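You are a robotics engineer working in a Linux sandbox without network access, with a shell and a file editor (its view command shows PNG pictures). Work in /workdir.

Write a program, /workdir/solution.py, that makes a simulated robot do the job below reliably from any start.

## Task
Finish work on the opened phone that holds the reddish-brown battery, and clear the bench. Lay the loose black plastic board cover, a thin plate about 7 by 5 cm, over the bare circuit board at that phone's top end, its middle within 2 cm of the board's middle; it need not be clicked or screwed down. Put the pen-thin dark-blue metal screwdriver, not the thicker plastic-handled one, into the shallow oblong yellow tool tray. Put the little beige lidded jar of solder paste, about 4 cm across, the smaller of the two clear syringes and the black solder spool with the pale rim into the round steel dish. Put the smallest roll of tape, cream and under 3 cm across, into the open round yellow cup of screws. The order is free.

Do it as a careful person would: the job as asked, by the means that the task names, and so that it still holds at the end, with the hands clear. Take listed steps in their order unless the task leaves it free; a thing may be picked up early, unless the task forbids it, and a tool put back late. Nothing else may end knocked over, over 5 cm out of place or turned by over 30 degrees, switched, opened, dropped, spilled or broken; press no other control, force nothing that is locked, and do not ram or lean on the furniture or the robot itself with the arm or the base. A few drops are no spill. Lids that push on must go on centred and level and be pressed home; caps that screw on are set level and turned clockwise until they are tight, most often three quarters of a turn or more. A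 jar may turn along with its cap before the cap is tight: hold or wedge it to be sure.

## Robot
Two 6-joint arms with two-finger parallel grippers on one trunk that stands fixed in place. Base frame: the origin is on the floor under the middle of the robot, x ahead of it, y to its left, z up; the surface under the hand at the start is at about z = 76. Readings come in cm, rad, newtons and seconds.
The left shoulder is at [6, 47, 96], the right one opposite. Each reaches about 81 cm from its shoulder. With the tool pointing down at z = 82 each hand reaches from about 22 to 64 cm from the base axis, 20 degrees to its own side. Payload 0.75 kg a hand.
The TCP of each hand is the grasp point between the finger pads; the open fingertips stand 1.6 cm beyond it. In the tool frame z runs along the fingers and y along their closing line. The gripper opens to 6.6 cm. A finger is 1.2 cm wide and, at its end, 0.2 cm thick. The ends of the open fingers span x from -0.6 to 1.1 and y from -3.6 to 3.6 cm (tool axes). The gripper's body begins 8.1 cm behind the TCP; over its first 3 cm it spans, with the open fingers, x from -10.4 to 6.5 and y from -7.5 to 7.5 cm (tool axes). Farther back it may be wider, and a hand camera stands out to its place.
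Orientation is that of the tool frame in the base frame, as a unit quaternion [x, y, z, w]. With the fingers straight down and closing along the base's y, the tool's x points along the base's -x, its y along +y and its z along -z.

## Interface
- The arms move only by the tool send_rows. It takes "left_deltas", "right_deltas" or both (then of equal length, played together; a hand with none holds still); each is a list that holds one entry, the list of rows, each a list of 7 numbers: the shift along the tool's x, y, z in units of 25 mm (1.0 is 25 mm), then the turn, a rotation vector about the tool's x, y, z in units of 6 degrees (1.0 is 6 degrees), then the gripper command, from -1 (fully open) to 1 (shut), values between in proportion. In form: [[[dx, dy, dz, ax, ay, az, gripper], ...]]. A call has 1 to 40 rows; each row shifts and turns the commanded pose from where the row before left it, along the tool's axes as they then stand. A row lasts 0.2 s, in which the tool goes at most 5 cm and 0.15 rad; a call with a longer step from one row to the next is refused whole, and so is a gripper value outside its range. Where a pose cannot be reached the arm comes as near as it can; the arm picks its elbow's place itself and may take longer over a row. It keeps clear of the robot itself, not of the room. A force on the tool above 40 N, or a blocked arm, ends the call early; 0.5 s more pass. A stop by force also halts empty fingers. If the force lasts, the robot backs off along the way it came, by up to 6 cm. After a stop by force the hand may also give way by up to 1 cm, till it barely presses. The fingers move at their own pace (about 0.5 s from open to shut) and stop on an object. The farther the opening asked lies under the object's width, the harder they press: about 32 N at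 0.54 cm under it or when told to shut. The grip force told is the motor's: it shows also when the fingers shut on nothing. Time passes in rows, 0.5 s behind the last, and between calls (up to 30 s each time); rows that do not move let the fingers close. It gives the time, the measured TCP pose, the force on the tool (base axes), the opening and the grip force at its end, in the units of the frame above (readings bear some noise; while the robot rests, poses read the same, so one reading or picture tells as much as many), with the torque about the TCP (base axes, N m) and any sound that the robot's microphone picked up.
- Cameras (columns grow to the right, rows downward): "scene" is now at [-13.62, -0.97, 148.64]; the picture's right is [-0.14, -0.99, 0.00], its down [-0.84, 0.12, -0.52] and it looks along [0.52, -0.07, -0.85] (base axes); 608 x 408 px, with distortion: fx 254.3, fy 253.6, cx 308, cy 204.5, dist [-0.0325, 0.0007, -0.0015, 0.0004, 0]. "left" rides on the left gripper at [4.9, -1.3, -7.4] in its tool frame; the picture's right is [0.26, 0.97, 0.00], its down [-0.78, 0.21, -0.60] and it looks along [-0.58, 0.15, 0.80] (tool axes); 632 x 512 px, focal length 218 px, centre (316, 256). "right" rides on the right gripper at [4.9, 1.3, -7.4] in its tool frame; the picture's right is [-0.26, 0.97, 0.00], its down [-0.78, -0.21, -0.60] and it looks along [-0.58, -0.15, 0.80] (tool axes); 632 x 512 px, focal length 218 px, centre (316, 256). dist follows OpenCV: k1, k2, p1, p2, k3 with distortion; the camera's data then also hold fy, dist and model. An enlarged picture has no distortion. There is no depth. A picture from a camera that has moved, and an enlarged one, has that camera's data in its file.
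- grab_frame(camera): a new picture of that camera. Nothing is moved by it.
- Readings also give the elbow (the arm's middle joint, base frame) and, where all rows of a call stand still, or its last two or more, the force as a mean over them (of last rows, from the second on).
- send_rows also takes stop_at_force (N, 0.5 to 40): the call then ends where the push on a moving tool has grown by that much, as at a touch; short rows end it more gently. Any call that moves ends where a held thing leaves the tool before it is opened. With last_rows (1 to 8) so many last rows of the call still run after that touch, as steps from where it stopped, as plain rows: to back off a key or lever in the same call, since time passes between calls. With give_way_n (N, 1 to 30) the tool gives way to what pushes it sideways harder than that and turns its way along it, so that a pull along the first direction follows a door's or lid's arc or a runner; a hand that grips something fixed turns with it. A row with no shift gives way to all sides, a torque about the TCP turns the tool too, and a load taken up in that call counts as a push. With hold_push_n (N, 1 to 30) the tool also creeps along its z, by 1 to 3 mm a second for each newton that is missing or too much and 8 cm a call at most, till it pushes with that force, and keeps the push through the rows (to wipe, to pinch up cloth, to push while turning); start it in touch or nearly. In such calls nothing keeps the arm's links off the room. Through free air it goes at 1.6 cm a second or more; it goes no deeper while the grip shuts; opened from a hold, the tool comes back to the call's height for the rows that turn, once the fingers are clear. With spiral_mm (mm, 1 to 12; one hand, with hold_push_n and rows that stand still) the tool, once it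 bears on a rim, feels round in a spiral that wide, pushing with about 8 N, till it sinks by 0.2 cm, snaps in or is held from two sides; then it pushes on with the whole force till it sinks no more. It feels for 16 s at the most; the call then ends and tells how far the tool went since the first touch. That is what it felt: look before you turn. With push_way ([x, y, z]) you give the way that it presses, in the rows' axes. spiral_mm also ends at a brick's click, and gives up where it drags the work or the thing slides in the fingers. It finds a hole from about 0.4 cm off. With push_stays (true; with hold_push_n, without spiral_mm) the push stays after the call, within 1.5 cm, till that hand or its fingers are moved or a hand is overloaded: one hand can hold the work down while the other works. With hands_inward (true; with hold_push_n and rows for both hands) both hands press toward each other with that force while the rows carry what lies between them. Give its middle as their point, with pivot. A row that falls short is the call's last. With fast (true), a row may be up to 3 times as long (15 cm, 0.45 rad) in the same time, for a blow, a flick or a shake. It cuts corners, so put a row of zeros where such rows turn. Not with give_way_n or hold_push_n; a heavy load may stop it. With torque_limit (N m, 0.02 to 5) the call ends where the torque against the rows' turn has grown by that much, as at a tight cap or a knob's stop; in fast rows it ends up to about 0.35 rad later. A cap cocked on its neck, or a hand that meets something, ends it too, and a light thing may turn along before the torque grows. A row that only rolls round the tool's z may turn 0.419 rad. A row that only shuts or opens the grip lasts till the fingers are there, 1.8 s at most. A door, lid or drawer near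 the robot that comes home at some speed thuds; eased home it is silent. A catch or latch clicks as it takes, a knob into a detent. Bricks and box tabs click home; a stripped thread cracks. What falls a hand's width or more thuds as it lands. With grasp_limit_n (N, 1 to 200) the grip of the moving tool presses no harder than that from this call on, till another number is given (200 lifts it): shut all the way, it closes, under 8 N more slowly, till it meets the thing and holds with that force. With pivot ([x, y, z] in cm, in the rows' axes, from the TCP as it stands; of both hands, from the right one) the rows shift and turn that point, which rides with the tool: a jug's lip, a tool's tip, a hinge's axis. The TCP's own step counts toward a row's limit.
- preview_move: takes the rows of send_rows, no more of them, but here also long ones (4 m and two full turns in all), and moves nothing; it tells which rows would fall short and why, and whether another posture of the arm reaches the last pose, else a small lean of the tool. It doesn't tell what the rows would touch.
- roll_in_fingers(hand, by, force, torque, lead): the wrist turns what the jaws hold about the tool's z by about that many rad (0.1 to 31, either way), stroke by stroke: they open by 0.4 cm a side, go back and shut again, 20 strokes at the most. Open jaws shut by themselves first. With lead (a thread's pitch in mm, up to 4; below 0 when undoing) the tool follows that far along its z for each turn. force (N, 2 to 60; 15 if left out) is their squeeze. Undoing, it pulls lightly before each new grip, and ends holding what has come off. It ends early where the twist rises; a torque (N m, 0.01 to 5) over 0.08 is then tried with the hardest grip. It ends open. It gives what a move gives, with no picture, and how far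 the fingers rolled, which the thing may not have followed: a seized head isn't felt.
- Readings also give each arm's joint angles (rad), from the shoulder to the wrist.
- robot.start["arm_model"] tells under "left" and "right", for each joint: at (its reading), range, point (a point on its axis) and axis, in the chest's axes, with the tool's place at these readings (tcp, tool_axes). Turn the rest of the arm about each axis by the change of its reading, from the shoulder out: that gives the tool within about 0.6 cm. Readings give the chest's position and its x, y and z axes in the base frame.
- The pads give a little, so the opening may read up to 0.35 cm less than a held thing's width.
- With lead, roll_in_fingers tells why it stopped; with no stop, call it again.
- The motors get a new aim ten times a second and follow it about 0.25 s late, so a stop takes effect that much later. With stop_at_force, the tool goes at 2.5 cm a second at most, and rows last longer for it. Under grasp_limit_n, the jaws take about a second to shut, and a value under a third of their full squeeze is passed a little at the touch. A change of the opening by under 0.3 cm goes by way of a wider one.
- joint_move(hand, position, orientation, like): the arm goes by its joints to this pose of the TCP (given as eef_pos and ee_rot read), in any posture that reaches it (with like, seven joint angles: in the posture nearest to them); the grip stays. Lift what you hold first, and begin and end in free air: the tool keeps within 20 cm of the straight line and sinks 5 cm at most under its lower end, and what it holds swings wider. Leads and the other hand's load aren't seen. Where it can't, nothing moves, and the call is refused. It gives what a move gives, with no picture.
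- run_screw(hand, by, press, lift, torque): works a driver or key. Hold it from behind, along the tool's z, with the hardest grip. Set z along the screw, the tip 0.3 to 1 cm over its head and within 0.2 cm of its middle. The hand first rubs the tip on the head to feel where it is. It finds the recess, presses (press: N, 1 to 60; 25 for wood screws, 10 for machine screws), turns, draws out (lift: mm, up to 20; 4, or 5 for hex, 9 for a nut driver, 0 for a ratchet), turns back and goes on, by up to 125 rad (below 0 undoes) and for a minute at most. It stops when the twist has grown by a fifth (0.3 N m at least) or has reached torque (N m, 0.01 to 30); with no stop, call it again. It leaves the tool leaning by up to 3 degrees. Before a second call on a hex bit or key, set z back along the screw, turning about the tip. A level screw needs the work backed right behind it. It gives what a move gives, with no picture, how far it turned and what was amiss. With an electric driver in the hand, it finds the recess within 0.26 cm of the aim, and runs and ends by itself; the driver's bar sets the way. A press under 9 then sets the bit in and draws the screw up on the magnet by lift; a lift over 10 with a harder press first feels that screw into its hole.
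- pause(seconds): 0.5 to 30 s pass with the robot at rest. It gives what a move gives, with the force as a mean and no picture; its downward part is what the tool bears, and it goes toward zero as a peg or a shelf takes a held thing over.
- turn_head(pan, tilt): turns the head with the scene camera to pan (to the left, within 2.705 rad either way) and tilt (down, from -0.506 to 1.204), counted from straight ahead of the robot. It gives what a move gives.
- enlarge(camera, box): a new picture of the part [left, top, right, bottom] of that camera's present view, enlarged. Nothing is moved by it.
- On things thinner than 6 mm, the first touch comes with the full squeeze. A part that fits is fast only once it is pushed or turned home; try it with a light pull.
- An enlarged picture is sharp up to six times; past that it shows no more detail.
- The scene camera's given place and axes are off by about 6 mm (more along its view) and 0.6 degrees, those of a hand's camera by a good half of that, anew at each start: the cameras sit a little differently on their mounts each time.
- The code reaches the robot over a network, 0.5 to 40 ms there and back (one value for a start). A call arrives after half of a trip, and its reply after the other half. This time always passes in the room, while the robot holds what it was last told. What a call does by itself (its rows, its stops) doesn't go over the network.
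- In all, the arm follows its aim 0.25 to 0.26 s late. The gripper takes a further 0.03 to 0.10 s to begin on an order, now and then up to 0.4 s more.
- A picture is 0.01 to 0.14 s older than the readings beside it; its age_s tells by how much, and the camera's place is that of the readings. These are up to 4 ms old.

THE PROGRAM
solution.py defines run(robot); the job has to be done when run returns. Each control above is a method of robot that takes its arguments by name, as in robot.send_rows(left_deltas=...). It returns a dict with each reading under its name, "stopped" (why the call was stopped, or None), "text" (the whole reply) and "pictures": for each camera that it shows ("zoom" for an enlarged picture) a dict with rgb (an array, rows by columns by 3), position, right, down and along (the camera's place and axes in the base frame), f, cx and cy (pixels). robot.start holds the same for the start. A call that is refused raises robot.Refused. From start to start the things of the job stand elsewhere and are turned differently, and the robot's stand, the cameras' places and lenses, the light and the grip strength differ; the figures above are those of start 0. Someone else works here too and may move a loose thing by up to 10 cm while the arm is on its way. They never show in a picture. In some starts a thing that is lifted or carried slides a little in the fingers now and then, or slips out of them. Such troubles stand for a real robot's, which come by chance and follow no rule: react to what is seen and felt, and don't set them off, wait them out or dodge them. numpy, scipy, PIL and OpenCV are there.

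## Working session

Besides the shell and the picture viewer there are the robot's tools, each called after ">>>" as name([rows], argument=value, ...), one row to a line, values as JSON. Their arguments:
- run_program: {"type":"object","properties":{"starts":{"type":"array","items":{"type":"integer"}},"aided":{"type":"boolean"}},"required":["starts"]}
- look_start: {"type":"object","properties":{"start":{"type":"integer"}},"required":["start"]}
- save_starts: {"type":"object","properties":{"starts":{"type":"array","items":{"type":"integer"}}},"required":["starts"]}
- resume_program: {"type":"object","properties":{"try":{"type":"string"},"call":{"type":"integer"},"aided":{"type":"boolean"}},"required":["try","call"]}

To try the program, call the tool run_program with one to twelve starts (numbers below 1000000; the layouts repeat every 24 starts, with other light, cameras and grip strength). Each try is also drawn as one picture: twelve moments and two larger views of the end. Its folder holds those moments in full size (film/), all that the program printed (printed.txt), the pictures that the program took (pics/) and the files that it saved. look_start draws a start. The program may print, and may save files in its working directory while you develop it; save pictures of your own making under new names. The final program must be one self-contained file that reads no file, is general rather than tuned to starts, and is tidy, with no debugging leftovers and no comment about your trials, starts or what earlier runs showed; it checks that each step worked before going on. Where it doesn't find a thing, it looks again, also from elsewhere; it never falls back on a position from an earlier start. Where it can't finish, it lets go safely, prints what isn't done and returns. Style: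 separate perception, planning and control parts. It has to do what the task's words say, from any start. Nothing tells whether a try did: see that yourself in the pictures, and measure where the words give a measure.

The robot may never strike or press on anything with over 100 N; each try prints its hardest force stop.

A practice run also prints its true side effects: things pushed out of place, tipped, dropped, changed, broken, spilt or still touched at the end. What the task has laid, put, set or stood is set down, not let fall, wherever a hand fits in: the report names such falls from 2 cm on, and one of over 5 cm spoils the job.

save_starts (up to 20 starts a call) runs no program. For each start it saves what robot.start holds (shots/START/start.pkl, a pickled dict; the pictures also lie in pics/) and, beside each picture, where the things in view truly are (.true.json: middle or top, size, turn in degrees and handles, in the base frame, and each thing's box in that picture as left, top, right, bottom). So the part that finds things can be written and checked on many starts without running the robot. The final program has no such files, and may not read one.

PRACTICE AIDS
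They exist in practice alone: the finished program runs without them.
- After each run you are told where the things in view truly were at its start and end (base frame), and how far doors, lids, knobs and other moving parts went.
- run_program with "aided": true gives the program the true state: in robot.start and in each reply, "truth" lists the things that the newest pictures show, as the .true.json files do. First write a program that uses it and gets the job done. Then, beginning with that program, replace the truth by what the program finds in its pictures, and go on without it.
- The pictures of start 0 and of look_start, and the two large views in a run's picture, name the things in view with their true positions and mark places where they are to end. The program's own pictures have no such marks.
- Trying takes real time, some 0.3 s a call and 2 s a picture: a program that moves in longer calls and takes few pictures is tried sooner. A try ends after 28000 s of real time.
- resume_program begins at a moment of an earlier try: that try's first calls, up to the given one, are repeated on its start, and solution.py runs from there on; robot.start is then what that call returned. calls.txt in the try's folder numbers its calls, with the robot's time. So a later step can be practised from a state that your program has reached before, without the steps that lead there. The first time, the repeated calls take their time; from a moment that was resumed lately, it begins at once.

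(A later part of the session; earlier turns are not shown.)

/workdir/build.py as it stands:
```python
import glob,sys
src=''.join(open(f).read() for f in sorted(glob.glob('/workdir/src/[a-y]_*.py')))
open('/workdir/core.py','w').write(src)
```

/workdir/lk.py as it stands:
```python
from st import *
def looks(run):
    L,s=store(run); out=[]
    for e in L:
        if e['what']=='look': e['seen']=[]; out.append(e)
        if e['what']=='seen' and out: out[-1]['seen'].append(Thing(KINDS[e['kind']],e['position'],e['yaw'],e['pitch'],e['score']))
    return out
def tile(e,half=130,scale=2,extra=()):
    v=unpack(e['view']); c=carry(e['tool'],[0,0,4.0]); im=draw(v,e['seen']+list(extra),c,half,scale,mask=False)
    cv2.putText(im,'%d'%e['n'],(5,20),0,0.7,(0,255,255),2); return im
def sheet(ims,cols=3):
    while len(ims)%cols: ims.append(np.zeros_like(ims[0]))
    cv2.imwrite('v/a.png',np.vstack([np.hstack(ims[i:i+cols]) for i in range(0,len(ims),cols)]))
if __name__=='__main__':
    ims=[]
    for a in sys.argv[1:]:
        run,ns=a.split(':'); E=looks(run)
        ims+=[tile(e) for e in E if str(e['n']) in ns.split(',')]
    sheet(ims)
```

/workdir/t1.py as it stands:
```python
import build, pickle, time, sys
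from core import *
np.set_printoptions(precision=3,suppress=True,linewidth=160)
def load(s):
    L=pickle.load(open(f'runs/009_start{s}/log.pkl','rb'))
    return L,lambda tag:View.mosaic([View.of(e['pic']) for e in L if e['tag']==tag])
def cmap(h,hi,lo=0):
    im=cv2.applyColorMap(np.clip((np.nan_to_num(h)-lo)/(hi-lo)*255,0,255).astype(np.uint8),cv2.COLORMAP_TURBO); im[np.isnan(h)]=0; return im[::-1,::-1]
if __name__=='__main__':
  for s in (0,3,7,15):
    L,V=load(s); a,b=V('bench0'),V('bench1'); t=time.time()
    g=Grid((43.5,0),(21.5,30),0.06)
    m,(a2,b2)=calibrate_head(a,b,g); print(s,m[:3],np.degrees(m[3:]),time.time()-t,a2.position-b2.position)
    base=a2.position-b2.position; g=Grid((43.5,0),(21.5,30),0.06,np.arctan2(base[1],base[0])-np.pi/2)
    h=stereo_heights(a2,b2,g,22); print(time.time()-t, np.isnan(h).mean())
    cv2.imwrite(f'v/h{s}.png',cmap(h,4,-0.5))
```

```bash
cd /workdir && cat src/i_control.py src/j_job.py
```

```text
# ======================================================================================
# Control: the arms and the cameras
# ======================================================================================

FREE_PACE, CARRY_PACE, SLOW_PACE = 3.0, 1.5, 0.6   # cm a row
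GRIP_FORCE = 32
# About how far a command must lead each joint to make it turn against its friction.
FRICTION = np.array([2.5, 19.0, 6.0, 2.5, 3.5, 3.0]) / 1000
# Turns of the joints that are too small to be worth making.
NEGLIGIBLE = np.array([0.8, 0.8, 0.8, 1.6, 1.6, 3.2]) / 1000
# How much of what a joint lacks after a move is learnt; an elbow near straight scatters widely.
LEARNING = np.array([0.4, 0.4, 0.15, 0.4, 0.4, 0.4])


def paced(way, pace):
    """Poses along a way, one for each row, at up to `pace` cm (or 0.04 rad for each) a row."""
    gaps = [pose_gap(here, there) for here, there in zip(way[:-1], way[1:])]
    marks = np.cumsum([0] + [max(distance, angle / 0.04, 1e-6) for distance, angle in gaps])
    poses, done = [], 0.0
    while done < marks[-1]:
        done += min(pace, 0.5 + done, 0.15 + 0.5 * (marks[-1] - done))
        index = min(np.searchsorted(marks, done), len(way) - 1)
        part = min((done - marks[index - 1]) / (marks[index] - marks[index - 1]), 1)
        poses.append(between(way[index - 1], way[index], part))
    return np.array(poses)


def call(robot, control, **arguments):
    """The reply of one of the robot's controls."""
    try:
        return getattr(robot, control)(**arguments)
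    except robot.Refused as refusal:
        raise Trouble(f"{control} was refused: {refusal}") from refusal


class Arm:
    """Moves one arm to true poses, in spite of the give and the friction in its joints.

    `nominal` is the arm as its readings have it, `model` the arm as its camera has found it.
    `bias` and `friction` are learnt from where each move in free air leaves the joints.
    """

    def __init__(self, robot, name):
        start = robot.start
        self.robot, self.name, self.reply = robot, name, start
        chest = pose_of(start["chest position"], np.transpose(start["chest axes"]))
        self.nominal = self.model = ArmModel(start["arm_model"][name], chest)
        self.bias, self.friction = np.zeros(6), FRICTION
        self.grip, self.force = -1.0, 200
        self.command = None

    def reading(self, name):
        return self.reply[f"{self.name}_{name}"]

    @property
    def read_pose(self):
        rotation = Rotation.from_quat(self.reading("ee_rot")).as_matrix()
        return pose_of(self.reading("eef_pos"), rotation)

    @property
    def joints(self):
        return self.nominal.inverse(self.read_pose)[0]

    @property
    def pose(self):
        return self.model.forward(self.joints)[0]

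    @property
    def gap(self):
        return self.reading("finger_gap")

    def command_for(self, joints, ways=0):
        """The command that brings the joints to these angles when they come turning these ways."""
        reach = np.linalg.norm((self.nominal.forward(joints)[2] - self.nominal.shoulder)[:2])
        sag = self.bias + [0, -0.00054 * reach, -0.006, 0, 0, 0]
        return self.nominal.forward(joints + sag + ways * self.friction)[0]

    def take_up_command(self):
        """Gives the arm a known command, which leaves it where it stands."""
        goal = self.command_for(self.joints)
        self.reply = call(self.robot, "joint_move", hand=self.name, position=goal[:3, 3].tolist(),
                          orientation=Rotation.from_matrix(goal[:3, :3]).as_quat().tolist(),
                          like=list(self.reading("joint angles")))
        self.command = goal

    def send(self, commands):
        """Runs a row for each commanded pose, and more rows where they lie far apart."""
        if self.command is None:
            self.take_up_command()
        poses = lines_through(self.command, *commands, stride=3.5)[1:]
        for part in np.array_split(poses, (len(poses) - 1) // 40 + 1):
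            steps = np.linalg.inv([self.command, *part[:-1]]) @ part
            rows = np.column_stack([steps[:, :3, 3] / 2.5,
                                    np.degrees(turn_vector(steps[:, :3, :3])) / 6,
                                    np.full(len(steps), self.grip)])
            self.reply = call(self.robot, "send_rows", grasp_limit_n=self.force,
                              **{f"{self.name}_deltas": [rows.tolist()]})
            self.command = None if self.reply["stopped"] else part[-1]
            if self.reply["stopped"]:
                raise Trouble(f"the {self.name} arm stopped: {self.reply['stopped']}")

    def follow(self, way, pace, touching=False):
        """Goes through true poses at up to `pace` cm a row, starting and ending softly."""
        aims, spare = self.model.inverse(paced(way, pace))
        if spare.min() < 0.05 or self.model.play(aims).min() < 0:
            raise Trouble(f"the {self.name} hand's way is out of reach")
        held, ways, commands = self.joints, np.zeros(6), []
        for aim in aims:
            turning = np.abs(aim - held) > NEGLIGIBLE
            ways = np.where(turning, np.sign(aim - held), ways)
            if not commands:   # the friction is taken up before the hand sets off
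                commands.append(self.command_for(held, ways))
            held = np.where(turning, aim, held)
            commands.append(self.command_for(held, ways))
        self.send(commands)
        if not touching:
            lack = LEARNING * np.abs(ways) * np.clip(held - self.joints, -0.01, 0.01)
            self.bias = self.bias + lack
            self.friction = np.clip(self.friction + ways * lack, 0.3 * FRICTION, 3 * FRICTION)

    def move(self, *goals, pace=1.0, touching=False):
        self.follow(lines_through(self.pose, *goals, stride=0.5), pace, touching)

    def is_at(self, goal, within):
        distance, angle = pose_gap(self.pose, goal)
        return distance < within and angle < 0.1 * within

    def line_up(self, goal):
        """Brings the hand straight over the goal, at the height that it has."""
        over = shifted(goal, (self.pose[2, 3] - goal[2, 3]) * UP)
        for _ in range(2):
            if not self.is_at(over, 0.25):
                self.move(over)
        if not self.is_at(over, 0.8):
            raise Trouble(f"the {self.name} hand does not get to its goal")

    def lower(self, goal):
        """Goes down to the goal or till it touches; gives how far over the goal it has stayed.

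        The last bit is felt out in steps, by which the friction is neither eased nor reversed.
        """
        def height():
            return self.pose[2, 3] - goal[2, 3]

        self.line_up(goal)
        learnt = self.bias, self.friction
        self.move(shifted(goal, 0.8 * UP), pace=SLOW_PACE)
        if height() > 1.6:
            self.bias, self.friction = learnt
        for _ in range(4):
            before, step = height(), min(height(), 0.45)
            if step > 0.08:
                self.send([shifted(self.command, -part * step * UP) for part in (0.6, 1)])
            if before - height() < step / 3:
                break
        return height()

    def ease(self):
        """Takes the strain off the joints, so that the hand stays put when its load changes."""
        self.send([self.command_for(self.joints)])

    def set_gap(self, gap, force=200):
        if self.command is None:
            self.take_up_command()
        self.grip, self.force = float(np.clip(1 - 2 * gap / WIDEST_GAP, -1, 1)), force
        self.send([self.command] * 2)


class HandCamera:
    """Looks through a hand's camera, and so learns where the arm truly is."""

    def __init__(self, robot, arm):
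        self.robot, self.arm = robot, arm
        given = View.of(robot.start["pictures"][arm.name]).pose
        self.mount = self.given_mount = inverse(arm.read_pose) @ given
        self.fixes = []   # joint readings, each with the tool's true pose

    def take(self):
        name = self.arm.name
        return View.of(call(self.robot, "grab_frame", camera=name)["pictures"][name])

    def calibrate(self):
        views, gaps = [], []
        for gap in (WIDEST_GAP, 4.6, 2.2):
            self.arm.set_gap(gap)
            views.append(self.take().at(self.given_mount))
            gaps.append(self.arm.gap)
        self.mount = calibrate_hand_camera(views, gaps)

    def look(self, survey, load=None):
        """A glance at the bench; `load` is the skin of a held thing, in the tool frame."""
        arm, view = self.arm, self.take()
        joints = arm.nominal.inverse(view.pose @ inverse(self.given_mount))[0]
        masked = without_fingers(view.at(self.mount), arm.gap)
        if load is not None:
            masked = masked.without(load)
        expected = masked.at(arm.model.forward(joints)[0] @ self.mount)
        known = len(self.fixes) >= 2
        view = register(expected, survey, True) if known else None
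        view = view or register(expected, survey, False)
        if view is not None and (not known or pose_gap(view.pose, expected.pose)[0] < 2.0):
            self.fixes = self.fixes[-11:] + [(joints, view.pose @ inverse(self.mount))]
            arm.model = arm.nominal.fitted(*map(np.array, zip(*self.fixes)))
        elif not known:
            raise Trouble(f"the {arm.name} hand's view does not match the bench")
        return Glance(masked.at(arm.model.forward(joints)[0] @ self.mount))


class Head:
    """Takes enlarged pictures from several pans, whose parallax gives depth."""

    def __init__(self, robot):
        self.robot, self.error = robot, None

    def view(self, pan, tilt, area=None):
        """A sharp view of the points of an area, or of all that the camera shows."""
        call(self.robot, "turn_head", pan=pan, tilt=tilt)
        whole = View.of(call(self.robot, "grab_frame", camera="scene")["pictures"]["scene"])
        low, high = bounds = np.array([(0, 0), whole.free.shape[::-1]])
        if area is not None:
            pixels = np.clip(whole.project(area), *bounds)
            low, high = pixels.min(0), pixels.max(0)
        size, tiles = (high - low) / 2, []
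        for cell in np.ndindex(2, 2):
            box = np.clip([low + size * cell - 3, low + size * cell + size + 3], *bounds)
            box = np.rint(box).astype(int).ravel().tolist()
            tiles.append(call(self.robot, "enlarge", camera="scene", box=box)["pictures"]["zoom"])
        return View.mosaic([View.of(tile) for tile in tiles])

    def bench_pair(self, pans=(0.55, -0.55), tilt=0.93):
        area = [[x, y, BENCH_Z] for x in (22, 65) for y in (-30, 30)]
        return [self.view(pan, tilt, area) for pan in pans]

    def room_pairs(self, pan=0.0):
        views = [self.view(pan + aside, 0.62) for aside in (0.75, 0.0, -0.75)]
        return [views[:2], views[1:]]

    def calibrated(self, pair):
        return [view.nudged(self.error) for view in pair]

    def room(self, pairs):
        """The points of the room."""
        points = np.concatenate([room_points(*self.calibrated(pair)) for pair in pairs])
        return without_strays(points, 1.0, 40)

    def first_look(self):
        """The room and a survey of the bench; the camera is calibrated by the views of both."""
        room, bench = self.room_pairs(), self.bench_pair()
        self.error = calibrate_head([bench, *room])
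        return self.room(room), Survey(*self.calibrated(bench))

    def survey(self, first, *aim):
        """A later survey than the first one."""
        return Survey(*self.calibrated(self.bench_pair(*aim)), first)


# ======================================================================================
# Control: bringing one thing to its place
# ======================================================================================

class Transfer:
    """One try at carrying out a plan.

    `missed` lists the sightings by the head that a hand's camera has failed to confirm.
    """

    def __init__(self, plan, planner, camera, missed):
        self.plan, self.planner, self.camera, self.missed = plan, planner, camera, missed
        self.arm, self.kind = plan.arm, plan.thing.kind
        self.grip = GRIPS[self.kind]
        self.hold = None      # the thing's pose in the tool frame, once it is held
        self.laid = None      # the thing where it was set down
        self.aim = plan.pick.tool   # the planned pose that the hand is making for

    def run(self):
        self.approach()
        try:
            way = self.pick_up()
            try:
                self.bring_over(way)
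                self.set_down()
            except Trouble:
                self.put_back(way)
                raise
        finally:
            self.withdraw()

    def look(self):
        load = None if self.hold is None else carry(self.hold, skin(self.kind))
        return self.camera.look(self.planner.survey, load)

    def checked(self, glance, thing):
        """The thing as the glance shows it; the head's word counts if it has said so twice."""
        seen = glance.confirm(thing)
        if seen is None and not any(thing.is_near(other, 0.5) for other in self.missed):
            self.missed.append(thing)
            raise Trouble(f"the {thing.kind.name} is no longer where it was")
        return seen or thing

    def holds(self):
        return self.grip.fits(self.arm.gap)

    def approach(self):
        hover = shifted(self.plan.pick.tool, HOVER * UP)
        way, clear = self.planner.free_way(self.arm.model, self.arm.pose, hover)
        if not clear:
            raise Blocked(f"the {self.arm.name} hand has no clear way to the {self.kind.name}")
        self.arm.set_gap(self.grip.opening)
        self.arm.follow(way, FREE_PACE)

    def pick_up(self):
        """Grips the thing; gives the way along which to carry it."""
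        arm, thing = self.arm, self.plan.thing
        seen = self.checked(self.look(), thing)
        correction = seen.pose @ inverse(thing.pose)
        goal = correction @ self.plan.pick.tool
        arm.move(shifted(goal, 3.5 * UP), shifted(goal, 1.8 * UP))
        self.checked(self.look(), seen)
        if self.kind is COVER:   # so thin that the tips must press on what it lies on
            goal = shifted(goal, -(0.15 if thing.position[2] < BENCH_Z + 0.1 else 0.3) * UP)
        if arm.lower(goal) > 0.8:
            raise Trouble(f"the fingers can't get down beside the {self.kind.name}")
        arm.set_gap(0, GRIP_FORCE)
        if not self.holds():
            arm.set_gap(self.grip.opening)
            raise Trouble(f"the fingers got no good hold of the {self.kind.name}")
        self.hold = inverse(arm.pose) @ correction @ self.plan.pick.thing
        self.hold[1, 3] = 0
        return self.planner.carry_way(self.plan, arm.pose, self.hold)[0]

    def bring_over(self, way):
        """Lifts the thing and carries it over its place, checking the hold after either."""
        for leg, touching in ((way[:3], True), (way[2:], False)):
            self.arm.follow(leg, CARRY_PACE, touching)
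            if not self.holds():
                raise Trouble(f"the {self.kind.name} slipped out of the fingers")
            self.aim = self.plan.put.tool

    def set_down(self):
        self.checked(self.look(), self.plan.target)
        if self.arm.lower(shifted(self.plan.put.thing @ inverse(self.hold), 0.1 * UP)) > 1.3:
            raise Trouble(f"the {self.kind.name} can't be lowered to its place")
        self.laid = Thing.at(self.kind, self.arm.pose @ self.hold)
        self.let_go()

    def let_go(self):
        self.arm.ease()
        self.hold = None
        self.arm.set_gap(self.grip.release)
        # Fingers that have opened against a vessel's wall would take it along.
        if self.plan.target.kind is CUP or self.arm.gap < self.grip.release - 0.12:
            self.arm.set_gap(max(self.arm.gap - 0.35, self.grip.width + 0.1))

    def put_back(self, way):
        """Brings a thing that is still held back to where it lay, and lets go."""
        for _ in range(2):
            with suppress(Trouble):
                if self.hold is not None:
                    self.arm.set_gap(0, GRIP_FORCE)
                if self.hold is not None and self.holds():
                    back = way[nearest_of(way, self.arm.pose)::-1]
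                    self.arm.follow([self.arm.pose, *back], SLOW_PACE, touching=True)
                break
        if self.hold is not None:
            self.let_go()

    def withdraw(self):
        with suppress(Trouble):
            self.arm.move(shifted(self.arm.pose, HOVER * UP))
            self.look()


# ======================================================================================
# The job
# ======================================================================================

# The syringe may lean on the spool, and the screwdriver may lie against the tape.
TARGETS = {SCREWDRIVER: TRAY, TAPE: CUP, COVER: PHONE, SYRINGE: DISH, JAR: DISH, SPOOL: DISH}
# How high over its target's underside the middle of a thing may end.
HIGHEST = {PHONE: 2.3, TRAY: 2.7, DISH: 3.0, CUP: 3.5}
MOST_TRIES = 8
# From where the head and the hands look for a thing that the usual survey doesn't show.
OTHER_AIMS = (((0.0, -0.85), 0.85), ((0.85, 0.0), 1.0))
LOOKOUTS = ((31, 9), (42, 9))


def is_placed(thing, target):
    if (thing.position + thing.middle)[2] / 2 > target.level + HIGHEST[target.kind]:
        return False
    if target.kind is PHONE:
        return np.linalg.norm((thing.position - carry(target.pose, BOARD_MIDDLE))[:2]) < 1.25
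    beyond_rim = target.outside(carry(thing.pose, skin(thing.kind))).max()
    return beyond_rim < (0.2 if target.kind is TRAY else 0.6)


class Job:
    """Works through the things, and judges by a new survey after each try what is left to do."""

    def __init__(self, robot):
        self.head = Head(robot)
        self.arms = [Arm(robot, name) for name in HANDS]
        self.cameras = {arm: HandCamera(robot, arm) for arm in self.arms}
        self.room = self.survey = self.planner = None
        self.tries = dict.fromkeys(TARGETS, 0)
        self.troubles = {}
        self.shunned = {kind: [] for kind in TARGETS}   # tool poses at which a try has failed
        self.missed = []
        self.laid = {}   # things that were set down in their targets, each with its target then

    def begin(self):
        for arm in self.arms:
            self.cameras[arm].calibrate()
            joints = joint_way(arm.model, [arm.pose, park_pose(arm)])
            arm.follow(arm.model.forward(joints)[0], FREE_PACE)
        self.room, self.survey = self.head.first_look()

    def park(self):
        for arm in self.arms * 3:
            if not arm.is_at(park_pose(arm), 5.0):
                with suppress(Trouble):
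                    way, _ = self.planner.free_way(arm.model, arm.pose, park_pose(arm))
                    arm.follow(way, FREE_PACE)

    def whereabouts(self, kind):
        """The thing as the survey shows it, or else where it went out of sight in its target."""
        seen, target = self.survey.find(kind), self.survey.find(TARGETS[kind])
        if seen is not None or kind not in self.laid:
            return seen
        thing, target_then = self.laid[kind]
        shift = (target or target_then).position - target_then.position
        return replace(thing, position=thing.position + shift)

    def is_done(self, kind):
        thing, target = self.whereabouts(kind), self.survey.find(TARGETS[kind])
        if target is None and kind in self.laid:
            target = self.laid[kind][1]
        return thing is not None and target is not None and is_placed(thing, target)

    def sightings(self, kind):
        """What the survey, other views of the head and the hands' cameras show of a thing."""
        yield from self.survey.sightings(kind)
        for aim in OTHER_AIMS:
            yield from self.head.survey(self.survey.first, *aim).sightings(kind)
        for arm, (x, y) in product(self.arms, LOOKOUTS):
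            lookout = pose_of((x, y * np.sign(arm.model.shoulder[1]), BENCH_Z + 16), DOWN)
            way, clear = self.planner.free_way(arm.model, arm.pose, lookout)
            if clear:
                arm.follow(way, FREE_PACE)
                glance = self.cameras[arm].look(self.survey)
                self.park()
                yield from glance.sightings(kind, self.survey)

    def is_credible(self, thing):
        """A sighting that isn't quite sure counts till a close look has failed to confirm it."""
        missed = any(thing.is_near(other, 1.0) for other in self.missed)
        return thing.score >= thing.kind.least * (1 if missed else 0.8)

    def search(self, kind):
        seen = self.survey.find(kind) or next(filter(self.is_credible, self.sightings(kind)), None)
        if seen is None:
            raise Lost(f"the {kind.name} is nowhere to be seen")
        self.survey.things[kind] = seen
        return seen

    def attempt(self, kind):
        self.planner = Planner(self.survey, self.room)
        thing, target = self.search(kind), self.search(TARGETS[kind])
        if is_placed(thing, target):
            self.laid[kind] = thing, target
            return
        self.laid.pop(kind, None)
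        self.planner = Planner(self.survey, self.room)
        others = [self.whereabouts(other) for other in TARGETS if other is not kind]
        contents = [other for other in others if other and target.outside(other.position) < 0]
        plan = self.planner.plan(self.arms, thing, target, contents, self.shunned[kind])
        transfer = Transfer(plan, self.planner, self.cameras[plan.arm], self.missed)
        try:
            transfer.run()
        except Trouble:
            self.shunned[kind].append(transfer.aim)
            raise
        finally:
            if transfer.laid is not None and is_placed(transfer.laid, target):
                self.laid[kind] = transfer.laid, target

    def next_kind(self):
        """The next thing to bring; one that has failed twice waits for the others."""
        due = [kind for kind in TARGETS if self.tries[kind] < MOST_TRIES and not self.is_done(kind)]
        return min(due, key=lambda kind: self.tries[kind] // 2, default=None)

    def work(self):
        self.begin()
        while kind := self.next_kind():
            self.tries[kind] += 1
            try:
                self.attempt(kind)
            except Trouble as trouble:
                self.troubles[kind] = str(trouble)
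                if isinstance(trouble, Lost):
                    self.tries[kind] += 1
                if isinstance(trouble, Blocked):   # perhaps by a stray of the stereo matching
                    self.room = self.head.room(self.head.room_pairs(0.03 * self.tries[kind]))
            self.park()
            self.survey = self.head.survey(self.survey.first)

    def report(self):
        undone = [kind for kind in TARGETS if self.survey is None or not self.is_done(kind)]
        for kind in undone:
            why = self.troubles.get(kind, "it was not seen in its place")
            print(f"Not done: the {kind.name} to the {TARGETS[kind].name} ({why}).")
        if not undone:
            print("All six things are in their places.")


def run(robot):
    job = Job(robot)
    try:
        job.work()
    except Trouble as trouble:
        print(f"The work had to end: {trouble}.")
    job.report()
```

```bash
cd /workdir && cat t46.py && cat set62.txt && cat t62.py && cat st.py && cat rp.py | head -50
```

```text
from rp import *
for a in sys.argv[1:]:
    run,i,name=a.split(':'); L,arms,sv,pl=replay(run,int(i)); k=[v for n,v in KINDS.items() if name in n][0]
    t0=time.time(); th0=sv.find(k) or sv.sightings(k)[0]; tg=sv.find(TARGETS[k]); t1=time.time()
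    cont=[o for o in (sv.find(o) for o in TARGETS if o is not k) if o and tg.outside(o.position)<0]; t2=time.time()
    try:
        p=pl.plan(arms,th0,tg,cont,[]); print(describe(p.put.tool),(p.put.thing[:3,3]-tg.position).round(2)); w,_=pl.carry_way(p,p.pick.tool,inverse(p.pick.tool)@p.pick.thing)
        print(a,th(th0),'|',p.arm.name,'%.2f %.2f'%(p.pick.cost,p.put.cost),describe(p.pick.tool),'off',(p.pick.thing[:3,3]-th0.position).round(2),'zs',(w[::3,2,3]-76).round(1),'put',p.put.tool[2,3].round(1)-76,'%.0f %.0f %.0fs'%(t1-t0,t2-t1,time.time()-t2))
    except Trouble as e: print(a,e)
jar:034_start151:7 jar:034_start151:6 spool:035_start54:3 spool:035_start55:3 spool:035_start48:3 tape:026_start76:2 tape:026_start76:3 tape:026_start77:2 tape:026_start80:2 tape:029_start91:3 tape:029_start92:3 tape:029_start92:4 tape:029_start94:3 tape:029_start98:3 jar:035_start50:3
from st import *
from lk import sheet
import time
K={'jar':JAR,'spool':SPOOL,'tape':TAPE}; ims=[]
def post(x): return 'S' if x.kind.radius else 'U' if x.kind in FALLEN else 'O'
def tilt(x):
    ax=x.pose[:3,0] if x.kind.radius else x.pose[:3,2]*(1 if x.kind in FALLEN else -1); return round(np.degrees(np.arccos(np.clip(ax[2],-1,1))))
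def mid(x): return x.position if x.kind.radius else (x.position+x.middle)/2
if __name__=='__main__':
  for a in sys.argv[1:]:
    k,run,i=a.split(':'); kind=K[k]; L,s=store(run); S=surveys(L); first=Survey(*[unpack(v) for v in S[0]['views']]); e=S[int(i)-1]; sv=Survey(*[unpack(v) for v in e['views']],first)
    [sv.find(d) for d in DESTINATIONS]; first.find(kind)
    t=e['truth'].get(kind.name); c=np.array(t['centre']); t0=time.time(); X=sv.sifted(kind,sv.finder.find_fallen(kind,sv))
    print(a,c,t['tilt'],'%.1fs'%(time.time()-t0),[(post(x),(mid(x)-c).round(1).tolist(),tilt(x),round(float(x.score),2)) for x in X[:2]],'| all',[(post(x),round(float(x.score),2)) for x in sv.sightings(kind)[:3]])
    ims+=[draw(unpack(e['views'][0]),sv.sightings(kind)[:1],c,45,3)]
  sheet(ims,5)
from t1 import *
import glob
def unpack(p): return View(cv2.imdecode(p[0],1),p[1],p[2],cv2.imdecode(p[3],0))
def store(run):
    d=glob.glob(f'/workdir/runs/{run}*')[0]; f=open(d+'/store.pkl','rb'); L=[]
    while True:
        try: L.append(pickle.load(f))
        except (EOFError,pickle.UnpicklingError): break
    return L,pickle.load(open(d+'/start.pkl','rb'))
def show(im,g=.7): return (255*(im/255.)**g).astype(np.uint8)[...,::-1].copy()
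def surveys(L): return [e for e in L if e['what']=='survey']
def top(e,c=(41,4),h=(19,25),step=0.05,z=76.5):
    return show(unpack(e['views'][0]).top_view(Grid(c,h,step),z)[0][::-1,::-1])
KINDS={k.name:k for k in (COVER,SCREWDRIVER,SYRINGE,TAPE,SPOOL,JAR,PHONE,TRAY,DISH,CUP)}
def draw(view,things,centre=None,half=110,scale=3,mask=False):
    im=show(view.rgb)
    if mask: im[view.free==0]//=2
    if centre is None: o=np.zeros(2); crop=im
    else:
        c=view.project(centre); o=np.rint(c-half); M=np.float32([[1,0,-o[0]],[0,1,-o[1]]]); crop=cv2.warpAffine(im,M,(2*half,2*half))
    crop=cv2.resize(crop,None,fx=scale,fy=scale,interpolation=cv2.INTER_CUBIC)
    for t,col in zip(things,[(0,255,0),(0,0,255),(255,0,255),(255,255,0)]):
        if t is None: continue
        P=view.project(t.outlines(np.zeros((1,6)),view.position)[0])
        for a,b in np.rint(((P-o+.5)*scale-.5)*16).astype(int): cv2.line(crop,tuple(a),tuple(b),col,1,cv2.LINE_AA,4)
    return crop
"""replay helpers: planner on a stored survey"""
from st import *
from harness import describe, th
class Rb: pass
def replay(run,index):
    L,s=store(run); rb=Rb(); rb.start=s; arms=[Arm(rb,h) for h in HANDS]
    S=surveys(L); first=Survey(*[unpack(v) for v in S[0]['views']])
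    sv=first if index==1 else Survey(*[unpack(v) for v in S[index-1]['views']],first)
    room=[e for e in L if e['what']=='room'][0]['points'].astype(float)
    n=S[index-1]['n']
    for arm in arms:
        F=[e for e in L if e['what']=='look' and e['hand']==arm.name and e['n']<n]
    return L,arms,sv,Planner(sv,room)
```

```bash
cd /workdir && cat src/c_edges.py src/f_hand.py && sed -n 1,60p src/g_model.py
```

```text
# ======================================================================================
# Perception: colours and edges
# ======================================================================================

# The darker third of the bench's wood, in the light that all colours below are given for.
WOOD = np.array([72.0, 54.0, 37.0])


def darker_third(top_view):
    rgb, seen = top_view
    return np.maximum(np.percentile(rgb[seen], 30, axis=0), 1)


def shade_and_hue(rgb):
    red, green, blue = np.moveaxis(np.log(np.asarray(rgb, np.float32) + 10), -1, 0)
    return np.stack([(red + green + blue) / 3, red - green, blue - green], -1)


@dataclass(frozen=True)
class Colour:
    """A colour, with how far its brightness and its hue may stray (as log ratios)."""
    rgb: tuple
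    shade_spread: float
    hue_spread: float

    def likeness(self, shades, gain):
        """How well (0 to 1) pixels fit, in a camera whose channels have that gain and clip."""
        off = shades - shade_and_hue(np.minimum(gain * self.rgb, 255))
        off /= np.float32([self.shade_spread, self.hue_spread, self.hue_spread])
        return 1 / (1 + np.sum(off * off, -1) ** 2)


class Edges:
    """Scores lines in space by the colour steps that a view shows across them."""

    def __init__(self, view, blur=0.9):
        self.view = view
        smooth = cv2.GaussianBlur(np.sqrt(view.rgb.astype(np.float32) + 4), (0, 0), blur)
        free = (view.free > 0)[..., None]
        self.steps = [cv2.Sobel(smooth, cv2.CV_32F, *order, scale=blur / 8) * free
                      for order in ((1, 0), (0, 1))]

    def strength(self, pieces):
        """Edge strength (0 to 1) of short pieces, given as (trials, count, 2 ends, 3)."""
        ends = self.view.project(pieces).astype(np.float32)
        middle, along = ends.mean(-2), ends[..., 1, :] - ends[..., 0, :]
        along /= np.linalg.norm(along, axis=-1, keepdims=True) + 1e-9
        right, down = (cv2.remap(step, middle, None, cv2.INTER_LINEAR) for step in self.steps)
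        across = np.linalg.norm(right * along[..., 1:] - down * along[..., :1], axis=-1)
        lengthwise = np.linalg.norm(right * along[..., :1] + down * along[..., 1:], axis=-1)
        clean = np.maximum(across - lengthwise, 0)
        return clean / (clean + 0.5)


def pieces_of(corners, spacing=0.25):
    """A line through the corners, cut into short pieces."""
    cut = []
    for start, end in zip(corners[:-1], corners[1:]):
        count = int(np.ceil(np.linalg.norm(np.subtract(end, start)) / spacing))
        points = np.linspace(start, end, count + 1)
        cut.append(np.stack([points[:-1], points[1:]], 1))
    return np.concatenate(cut)


def climb(score, reach, step, rounds=4):
    """The parameters within `reach` of zero with the best score: a raster, then finer ones."""
    best, reach, step = np.zeros(len(reach)), np.array(reach, float), np.array(step, float)
    for _ in range(rounds):
        axes = [np.arange(-count, count + 1) * by for count, by in zip(np.rint(reach / step), step)]
        trials = best + np.stack(np.meshgrid(*axes, indexing="ij"), -1).reshape(-1, len(best))
        parts = np.array_split(trials, len(trials) // 500 + 1)
        scores = np.concatenate([score(part) for part in parts])
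        best = trials[np.argmax(scores)]
        reach, step = np.minimum(reach, step / 2), step / 2
    return best, scores.max()


# ======================================================================================
# Perception: the hand cameras
# ======================================================================================

# What a hand camera sees of the finger on the tool's +y side when the fingers are shut:
# up its outer edge to the tip, along the tip, and back down its inner edge.
FINGER_OUTLINE = np.array([[1.23, 1.46, -0.78], [0.93, -0.03, 1.40],
                           [-0.13, 0.02, 1.58], [-1.15, 0.29, -1.31]])


def finger_outlines(gap):
    one = FINGER_OUTLINE + [0, gap / 2, 0]
    return one, one * [1, -1, 1]


def calibrate_hand_camera(views, gaps):
    """The camera's true pose in the tool frame, from where it shows the fingers at these gaps.

    The views come with the camera's given pose in the tool frame.
    """
    edges = [Edges(view) for view in views]
    outlines = [np.concatenate([pieces_of(one, 0.08) for one in finger_outlines(gap)])
                for gap in gaps]

    def fit(shifts):
        return sum(seen.strength(outline + shifts[:, None, None]).mean(-1)
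                   for seen, outline in zip(edges, outlines))

    shift, _ = climb(fit, reach=[1.1, 1.1, 1.5], step=[0.09, 0.09, 0.125])
    return shifted(views[0].pose, -shift)


def without_fingers(view, gap):
    """A hand view, given in the tool frame, with the fingers and the gripper's rail masked."""
    free = view.free.copy()
    for outline in finger_outlines(gap):
        outer, apex, kink, inner = view.project(outline)
        corners = np.array([apex + 12 * (outer - apex), apex, kink, kink + 12 * (inner - kink)])
        cv2.fillPoly(free, [np.rint(corners).astype(np.int32)], 0)
    free[int(0.85 * len(free)):] = 0
    return replace(view, free=cv2.erode(free, np.ones((7, 7), np.uint8)))


def register(view, survey, sure):
    """The hand view at its camera's true pose in the survey's frame; None if it won't match.

    `sure` tells that the pose which the view comes with is already good to some millimetres.
    """
    above = view.position[2] - BENCH_Z
    half = np.clip(above, 10, 20)
    middle = view.position + 0.7 * half * view.pose[:3, 2]
    fine = max(0.055, above / 260)
    passes = [(1.5 * fine, 9, 14, (6, 3, 1.5)), (fine, 4, 11, (1.5, 0.8, 0.5))]
    if not sure:
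        passes.insert(0, (2.5 * fine, 24, 12, (30, 15, 8, 4, 2)))
    spread = np.array([1.0, 1.0, 1.0, 0.06, 0.06, 0.06])
    for step, reach, stride, scales in passes:
        grid = Grid(middle, (half + reach * step,) * 2, step)
        here, there = match_patches(survey.view, view, grid, 10, reach, stride, 0.5)
        heights = survey.seen_height(here)
        keep = heights < 2.5
        if keep.sum() < 20:
            return None
        bare = heights[keep] < 0.2
        points = survey.view.slide(here[keep], BENCH_Z + np.where(bare, 0, heights[keep]))
        pixels, trust = view.project(there[keep]), np.where(bare, 1, 0.4)[:, None]

        def misfit(error):
            return trust * (view.nudged(error).project(points) - pixels)

        error = robust_fit(misfit, spread, scales)
        agreeing = np.sum(np.linalg.norm(misfit(error), axis=1) < 0.8)
        view = view.nudged(error)
    return view if agreeing >= max(20, 0.3 * keep.sum()) else None


class Glance:
    """What a hand view at its true pose tells."""

    def __init__(self, view):
        self.view, self.edges = view, Edges(view)

    def confirm(self, thing):
        """The thing set on its edges, if it still shows near that place; else None."""
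        seen = thing.fitted([self.edges], self.view.position, (0.56, 0.56))
        seen = replace(seen, score=seen.support([self.edges]))
        return seen if seen.score >= thing.kind.least_edges else None

    def sightings(self, kind, survey):
        """All that looks somewhat like that kind of thing; the survey's views tell its height."""
        centre = self.view.position + 8 * self.view.pose[:3, 2]
        grid = Grid(centre, (14, 14), 0.2)
        (own, seen), (surveyed, covered) = self.view.top_view(grid), survey.view.top_view(grid)
        both = seen & covered
        gain = survey.gain * darker_third((own, both)) / darker_third((surveyed, both))
        finder = Finder([self.edges, *survey.finder.views], gain, centre, (18, 18))
        return survey.sifted(kind, finder.find(kind, survey, [self.edges]))


# ======================================================================================
# Planning: the arms and the space round them
# ======================================================================================

FINGER_TIP = 1.55       # how far the finger tips stand beyond the TCP
PAD_MIDDLE = 0.35       # the tool x of the middle of the pads
WIDEST_GAP = 6.6
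# Balls (x, y, z, radius) in the tool frame that cover the hand behind its fingers.
HAND_BALLS = np.array(
    [[0, y, -9.7, 2.0] for y in (-6, -3, 0, 3, 6)] + [[4.9, y, -8.0, 2.0] for y in (-1.3, 1.3)]
    + [[-4, 0, -11, 3.0], [-8, 1.2, -11, 2.9], [-8, -1.2, -11, 2.9], [3, 0, -11.5, 3.0],
       [0, 0, -15, 3.8], [0, 0, -20, 3.8]])
# The robot's own base plate: its front edge and its top.
PLATE_FRONT, PLATE_TOP = 18.5, 83.5


def finger_points(gap):
    """Points on the skin of both fingers, in the tool frame."""
    back = np.array([0, 0.4, 0.8, 1.3, 1.8, 2.4, 3.0, 3.7, 4.4, 5.2])
    sides, faces = (-0.15 - 0.4 * back, 0.95 + 0.25 * back), (0 * back, 0.2 + 0.33 * back)
    lines = [(x, y) for x in sides for y in faces] + [(np.mean(sides, 0), faces[1])]
    one = np.concatenate([np.column_stack([x, gap / 2 + y, FINGER_TIP - back]) for x, y in lines])
    return np.concatenate([one, one * [1, -1, 1]])


def finger_tips(gap):
    points = finger_points(gap)
    return points[points[:, 2] == FINGER_TIP]


def angle_about(axis, start, end):
    """The turn about the axis that brings `start` over `end`."""
    start, end = (np.cross(axis, vector) for vector in (start, end))
    return np.arctan2(np.cross(start, end) @ axis, np.sum(start * end, -1))


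class ArmModel:
    """Kinematics of an arm with a shoulder, an elbow and a ball wrist, for stacks of poses."""

    def __init__(self, model, chest):
        limits = np.array(model["range"])
        self.real = limits[:, 1] > limits[:, 0]
        self.limits, self.at = limits[self.real], np.array(model["at"])[self.real]
        self.axes = unit(np.array(model["axis"])[self.real] @ chest[:3, :3].T)
        _, self.shoulder, elbow, _, wrist, _ = carry(chest, np.array(model["point"])[self.real])
        self.upper, self.fore = elbow - self.shoulder, wrist - elbow
        tool_axes = chest[:3, :3] @ np.transpose(model["tool_axes"])
        self.tool = Rotation.from_matrix(tool_axes).as_matrix()
        self.hand = self.tool.T @ (carry(chest, model["tcp"]) - wrist)
        self.lengths = np.linalg.norm([self.upper, self.fore], axis=1)

    def corrected(self, error):
        """The model with its joints' zeros off by error[:6] and its shoulder by error[6:]."""
        model = copy(self)
        model.at, model.shoulder = self.at - error[:6], self.shoulder + error[6:]
        return model

    def fitted(self, joints, poses):
        """The model, corrected so that it gives the tool's true poses at these joint readings."""
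        trust = 1 / np.minimum(0.03 * np.arange(len(poses), 0, -1), 0.15)[:, None]
```

```bash
cd /workdir && python3 build.py && time python3 t46.py 034_start151:7:jar 034_start151:6:jar 034_start127:5:jar 034_start127:6:spool 034_start152:5:jar 034_start152:6:spool 034_start147:5:jar 034_start147:6:spool 034_start150:5:jar 034_start150:6:spool 2>&1 | cut -c1-330
```

```text
[ 28.94 -11.29  78.42] tilt 0.0->0 xh 14.8 [2.1  0.6  1.77]
034_start151:7:jar solder paste jar [24.4   2.07 77.73] yaw 145.9 pitch 4.4 sc 0.70 | right 0.03 4.64 [23.98  2.35 78.42] tilt 4.4->145 xh -34.1 off [0. 0. 0.] zs [2.4 4.4 4.4 5.8 7.  7.2 7.2 7.2 7.2] put 2.4000000000000057 9 34 7s
[27.13 -9.71 78.64] tilt 10.0->96 xh 96.0 [-0.3   2.4   0.15]
034_start151:6:jar solder paste jar [26.53  7.03 76.  ] yaw 0.0 pitch 0.0 sc 0.59 | right 0.18 4.23 [26.56  6.66 78.49] tilt 10.0->96 xh 96.0 off [0. 0. 0.] zs [2.5 4.5 4.5 5.5 7.3 7.3 7.3] put 2.5999999999999943 6 31 9s
[ 26.7  -10.31  78.64] tilt 10.0->96 xh 96.0 [-0.3   2.4   0.15]
034_start127:5:jar solder paste jar [26.36  6.98 76.  ] yaw 0.0 pitch 0.0 sc 0.49 | right 0.18 4.24 [26.4   6.61 78.49] tilt 10.0->96 xh 96.0 off [0. 0. 0.] zs [2.5 4.5 4.5 5.5 7.3 7.3 7.3] put 2.5999999999999943 6 30 8s
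[ 27.22 -13.68  78.81] tilt 33.0->-108 xh -108.0 [ 0.   -2.1   0.15]
034_start127:6:spool solder spool [54.81 -4.6  76.  ] yaw 0.0 pitch 0.0 sc 0.80 | right 1.32 6.83 [54.05 -4.76 78.66] tilt 33.0->12 xh 12.0 off [0. 0. 0.] zs [2.7 5.5 7.3 7.3 7.3 7.3 7.3 7.3 7.3 7.3 7.3 7.8 7.8 7.8 7.8 7.8 7.8 7.8 7.8 7.8] put 2.799999999999997 5 33 5s
[28.17 -7.96 78.81] tilt 20.0->96 xh -84.0 [-0.3   2.4   0.15]
034_start152:5:jar solder paste jar [26.6   7.01 76.  ] yaw 0.0 pitch 0.0 sc 0.64 | right 0.14 4.19 [26.57  7.29 78.66] tilt 20.0->96 xh -84.0 off [0. 0. 0.] zs [2.7 4.7 4.7 6.3 7.5 7.5 7.5] put 2.799999999999997 6 32 7s
[27.25 -9.02 79.21] tilt 27.0->156 xh -24.0 [-1.5   1.5   0.15]
034_start152:6:spool solder spool [54.98 -4.57 76.  ] yaw 0.0 pitch 0.0 sc 0.82 | right 1.20 7.23 [54.9  -4.62 79.06] tilt 27.0->36 xh -144.0 off [0. 0. 0.] zs [3.1 5.8 7.5 7.5 7.5 7.5 7.5 7.5 7.5 7.5 7.5 7.5 7.5 7.9 7.9 7.9 7.9 7.9 7.9 7.9] put 3.200000000000003 4 32 3s
[ 25.08 -15.35  78.64] tilt 10.0->180 xh 180.0 [-2.4   0.    0.15]
034_start147:5:jar solder paste jar [26.47  1.95 76.  ] yaw 0.0 pitch 0.0 sc 0.54 | right 0.10 4.23 [26.83  1.87 78.49] tilt 10.0->168 xh 168.0 off [0. 0. 0.] zs [2.5 4.5 4.5 6.1 7.3 7.3 7.3 7.3] put 2.5999999999999943 5 31 9s
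[ 27.64 -17.37  79.21] tilt 27.0->-59 xh 120.0 [ 0.6  -2.1   0.15]
034_start147:6:spool solder spool [54.81 -9.63 76.  ] yaw 0.0 pitch 0.0 sc 0.82 | right 1.10 5.94 [54.72 -9.63 79.06] tilt 27.0->0 xh 180.0 off [0. 0. 0.] zs [3.1 5.9 7.8 7.8 7.8 7.8 7.8 7.8 7.9 7.9 7.9 7.9] put 3.200000000000003 4 35 5s
[27.89 -7.7  78.64] tilt 10.0->-96 xh -96.0 [-0.3  -2.4   0.15]
034_start150:5:jar solder paste jar [26.47 12.05 76.  ] yaw 0.0 pitch 0.0 sc 0.66 | left 0.18 4.43 [26.51 12.42 78.49] tilt 10.0->-96 xh -96.0 off [0. 0. 0.] zs [2.5 4.5 4.5 6.1 7.3 7.3 7.3 7.3 7.3] put 2.5999999999999943 6 31 9s
[27.13 -4.27 79.2 ] tilt 33.0->144 xh -36.0 [-1.2   1.5   0.15]
034_start150:6:spool solder spool [54.83  0.46 76.  ] yaw 0.0 pitch 0.0 sc 0.87 | right 1.83 5.03 [54.7   0.32 79.05] tilt 33.0->48 xh -132.0 off [0. 0. 0.] zs [3.  5.7 7.5 7.5 7.5 7.5 7.5 7.5 7.5 7.5 7.5 7.8 7.8 7.8 7.8 7.8] put 3.200000000000003 5 36 4s
real	8m19.217s
user	8m16.598s
sys	0m2.037s
```

```bash
cd /workdir && for r in 127 152 147 150; do grep -h "PLAN solder" runs/034_start$r*/log.txt | cut -c1-220; done; diff <(cat src_old6/h_plan.py) src/h_plan.py; diff src_old6/j_job.py src/j_job.py; diff src_old6/i_control.py src/i_control.py
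```

```text
[179 335] PLAN solder paste jar right costs 0.11 1.00 pick [26.42  7.15 79.4 ] tilt 10.0->72 xh -108.0 put [ 28.29 -10.41  79.55] tilt 10.0->48 xh -132.0 [1.2  1.8  0.15] 5.4s
[210 404] PLAN solder spool right costs 0.60 1.75 pick [54.05 -4.76 78.66] tilt 33.0->12 xh 12.0 put [ 27.21 -13.69  78.81] tilt 33.0->-108 xh -108.0 [ 0.   -2.1   0.15] 3.8s
[174 325] PLAN solder paste jar right costs 0.11 1.00 pick [26.65  7.18 79.4 ] tilt 10.0->72 xh -108.0 put [ 31.08 -10.    79.55] tilt 10.0->12 xh -168.0 [2.4  0.6  0.15] 5.1s
[208 396] PLAN solder spool right costs 0.57 1.77 pick [54.32 -4.86 78.74] tilt 27.0->23 xh 24.0 put [ 27.75 -11.56  78.89] tilt 27.0->-144 xh -144.0 [-1.5  -1.5   0.15] 3.5s
[175 328] PLAN solder paste jar right costs 0.06 0.85 pick [26.88  1.65 79.27] tilt 10.0->144 xh 144.0 put [ 25.19 -14.86  79.42] tilt 10.0->168 xh 168.0 [-2.4   0.6   0.15] 6.5s
[208 399] PLAN solder spool right costs 0.34 1.89 pick [54.83 -9.61 79.07] tilt 20.0->48 xh -132.0 put [ 28.91 -14.75  79.22] tilt 20.0->0 xh 180.0 [1.8  0.6  0.15] 2.8s
[180 334] PLAN solder paste jar right costs 0.31 0.84 pick [26.47 12.06 79.41] tilt 20.0->72 xh -108.0 put [30.56 -5.67 79.56] tilt 20.0->12 xh -168.0 [2.4  0.   0.15] 4.7s
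[213 405] PLAN solder spool right costs 1.13 1.56 pick [54.7   0.32 79.05] tilt 33.0->48 xh -132.0 put [27.13 -4.57 79.2 ] tilt 33.0->144 xh -36.0 [-1.2   1.2   0.15] 3.1s
7c7
<     """How a kind of thing is held: across its y, at a spot that the tips reach past by `depth`."""
---
>     """How a kind of thing is held: across its y, at a spot that the tips reach past."""
10c10
<     depth: float
---
>     depths: tuple                            # how far past it; the first is the surest hold
27,33c27,35
<     COVER: Grip(5.0, (0, 0, 0.1), 0.2, tilts=(0, 10)),
<     SCREWDRIVER: Grip(0.9, (1.5, 0, 0), 0.33, tilts=(0, 10, 20, 30)),
<     SYRINGE: Grip(0.95, (0.2, 0, 0), 0.33, tilts=(0, 10, 20, 30)),
<     TAPE: Grip(2.66, (0, 0, 0.85), 0.4, tilts=(0, 15, 27, 39), leans=(0, 6, 12, 18, 24)),
<     TAPE_ON_EDGE: Grip(2.66, (0, 0, 0), 0.5, tilts=(0, 15, 27, 39), leans=(0, 12, 24)),
<     SPOOL: Grip(4.05, (0, 0, 2.1), 0.65),
<     JAR: Grip(3.4, (0, 0, 2.4), 0.6),
---
>     COVER: Grip(5.0, (0, 0, 0.1), (0.2,), tilts=(0, 10)),
>     SCREWDRIVER: Grip(0.9, (1.5, 0, 0), (0.33,), tilts=(0, 10, 20, 30)),
>     SYRINGE: Grip(0.95, (0.2, 0, 0), (0.33,), tilts=(0, 10, 20, 30)),
>     TAPE: Grip(2.66, (0, 0, 0.85), (0.4,), tilts=(0, 15, 27, 39), leans=(0, 6, 12, 18, 24)),
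>     TAPE_ON_SIDE: Grip(2.66, (0, 0, 0), (0.5,), tilts=(0, 15, 27, 39), leans=(0, 12, 24)),
>     SPOOL: Grip(4.05, (0, 0, 2.1), (1.4, 0.65)),
>     SPOOL_ON_SIDE: Grip(4.05, (0, 0, 0), (1.2, 0.6), tilts=(0, 15, 27, 39)),
>     JAR: Grip(3.4, (0, 0, 2.4), (1.4, 0.6)),
>     JAR_ON_SIDE: Grip(3.4, (0.2, 0, 0), (0.9, 0.5), tilts=(0, 15, 27, 39)),
34a37
> GRIPS |= {SPOOL_OVERTURNED: GRIPS[SPOOL], JAR_OVERTURNED: GRIPS[JAR]}
53,58c56,61
<     for tilt in both_ways(grip.tilts):
<         for flip in (0, np.pi) if kind.period else (0,):
<             rotation = turn(flip * UP) @ turn([0, tilt, 0]) @ DOWN
<             pads = rotation @ [PAD_MIDDLE, 0, FINGER_TIP - grip.depth]
<             cost = (tilt / np.radians(1.5 * max(grip.tilts))) ** 2
<             yield pose_of(grip.spot - pads, rotation), cost
---
>     flips = (0, np.pi) if kind.period else (0,)
>     for depth, tilt, flip in product(grip.depths, both_ways(grip.tilts), flips):
>         rotation = turn(flip * UP) @ turn([0, tilt, 0]) @ DOWN
>         pads = rotation @ [PAD_MIDDLE, 0, FINGER_TIP - depth]
>         cost = (tilt / np.radians(1.5 * max(grip.tilts))) ** 2 + grip.depths[0] - depth
>         yield pose_of(grip.spot - pads, rotation), cost
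```

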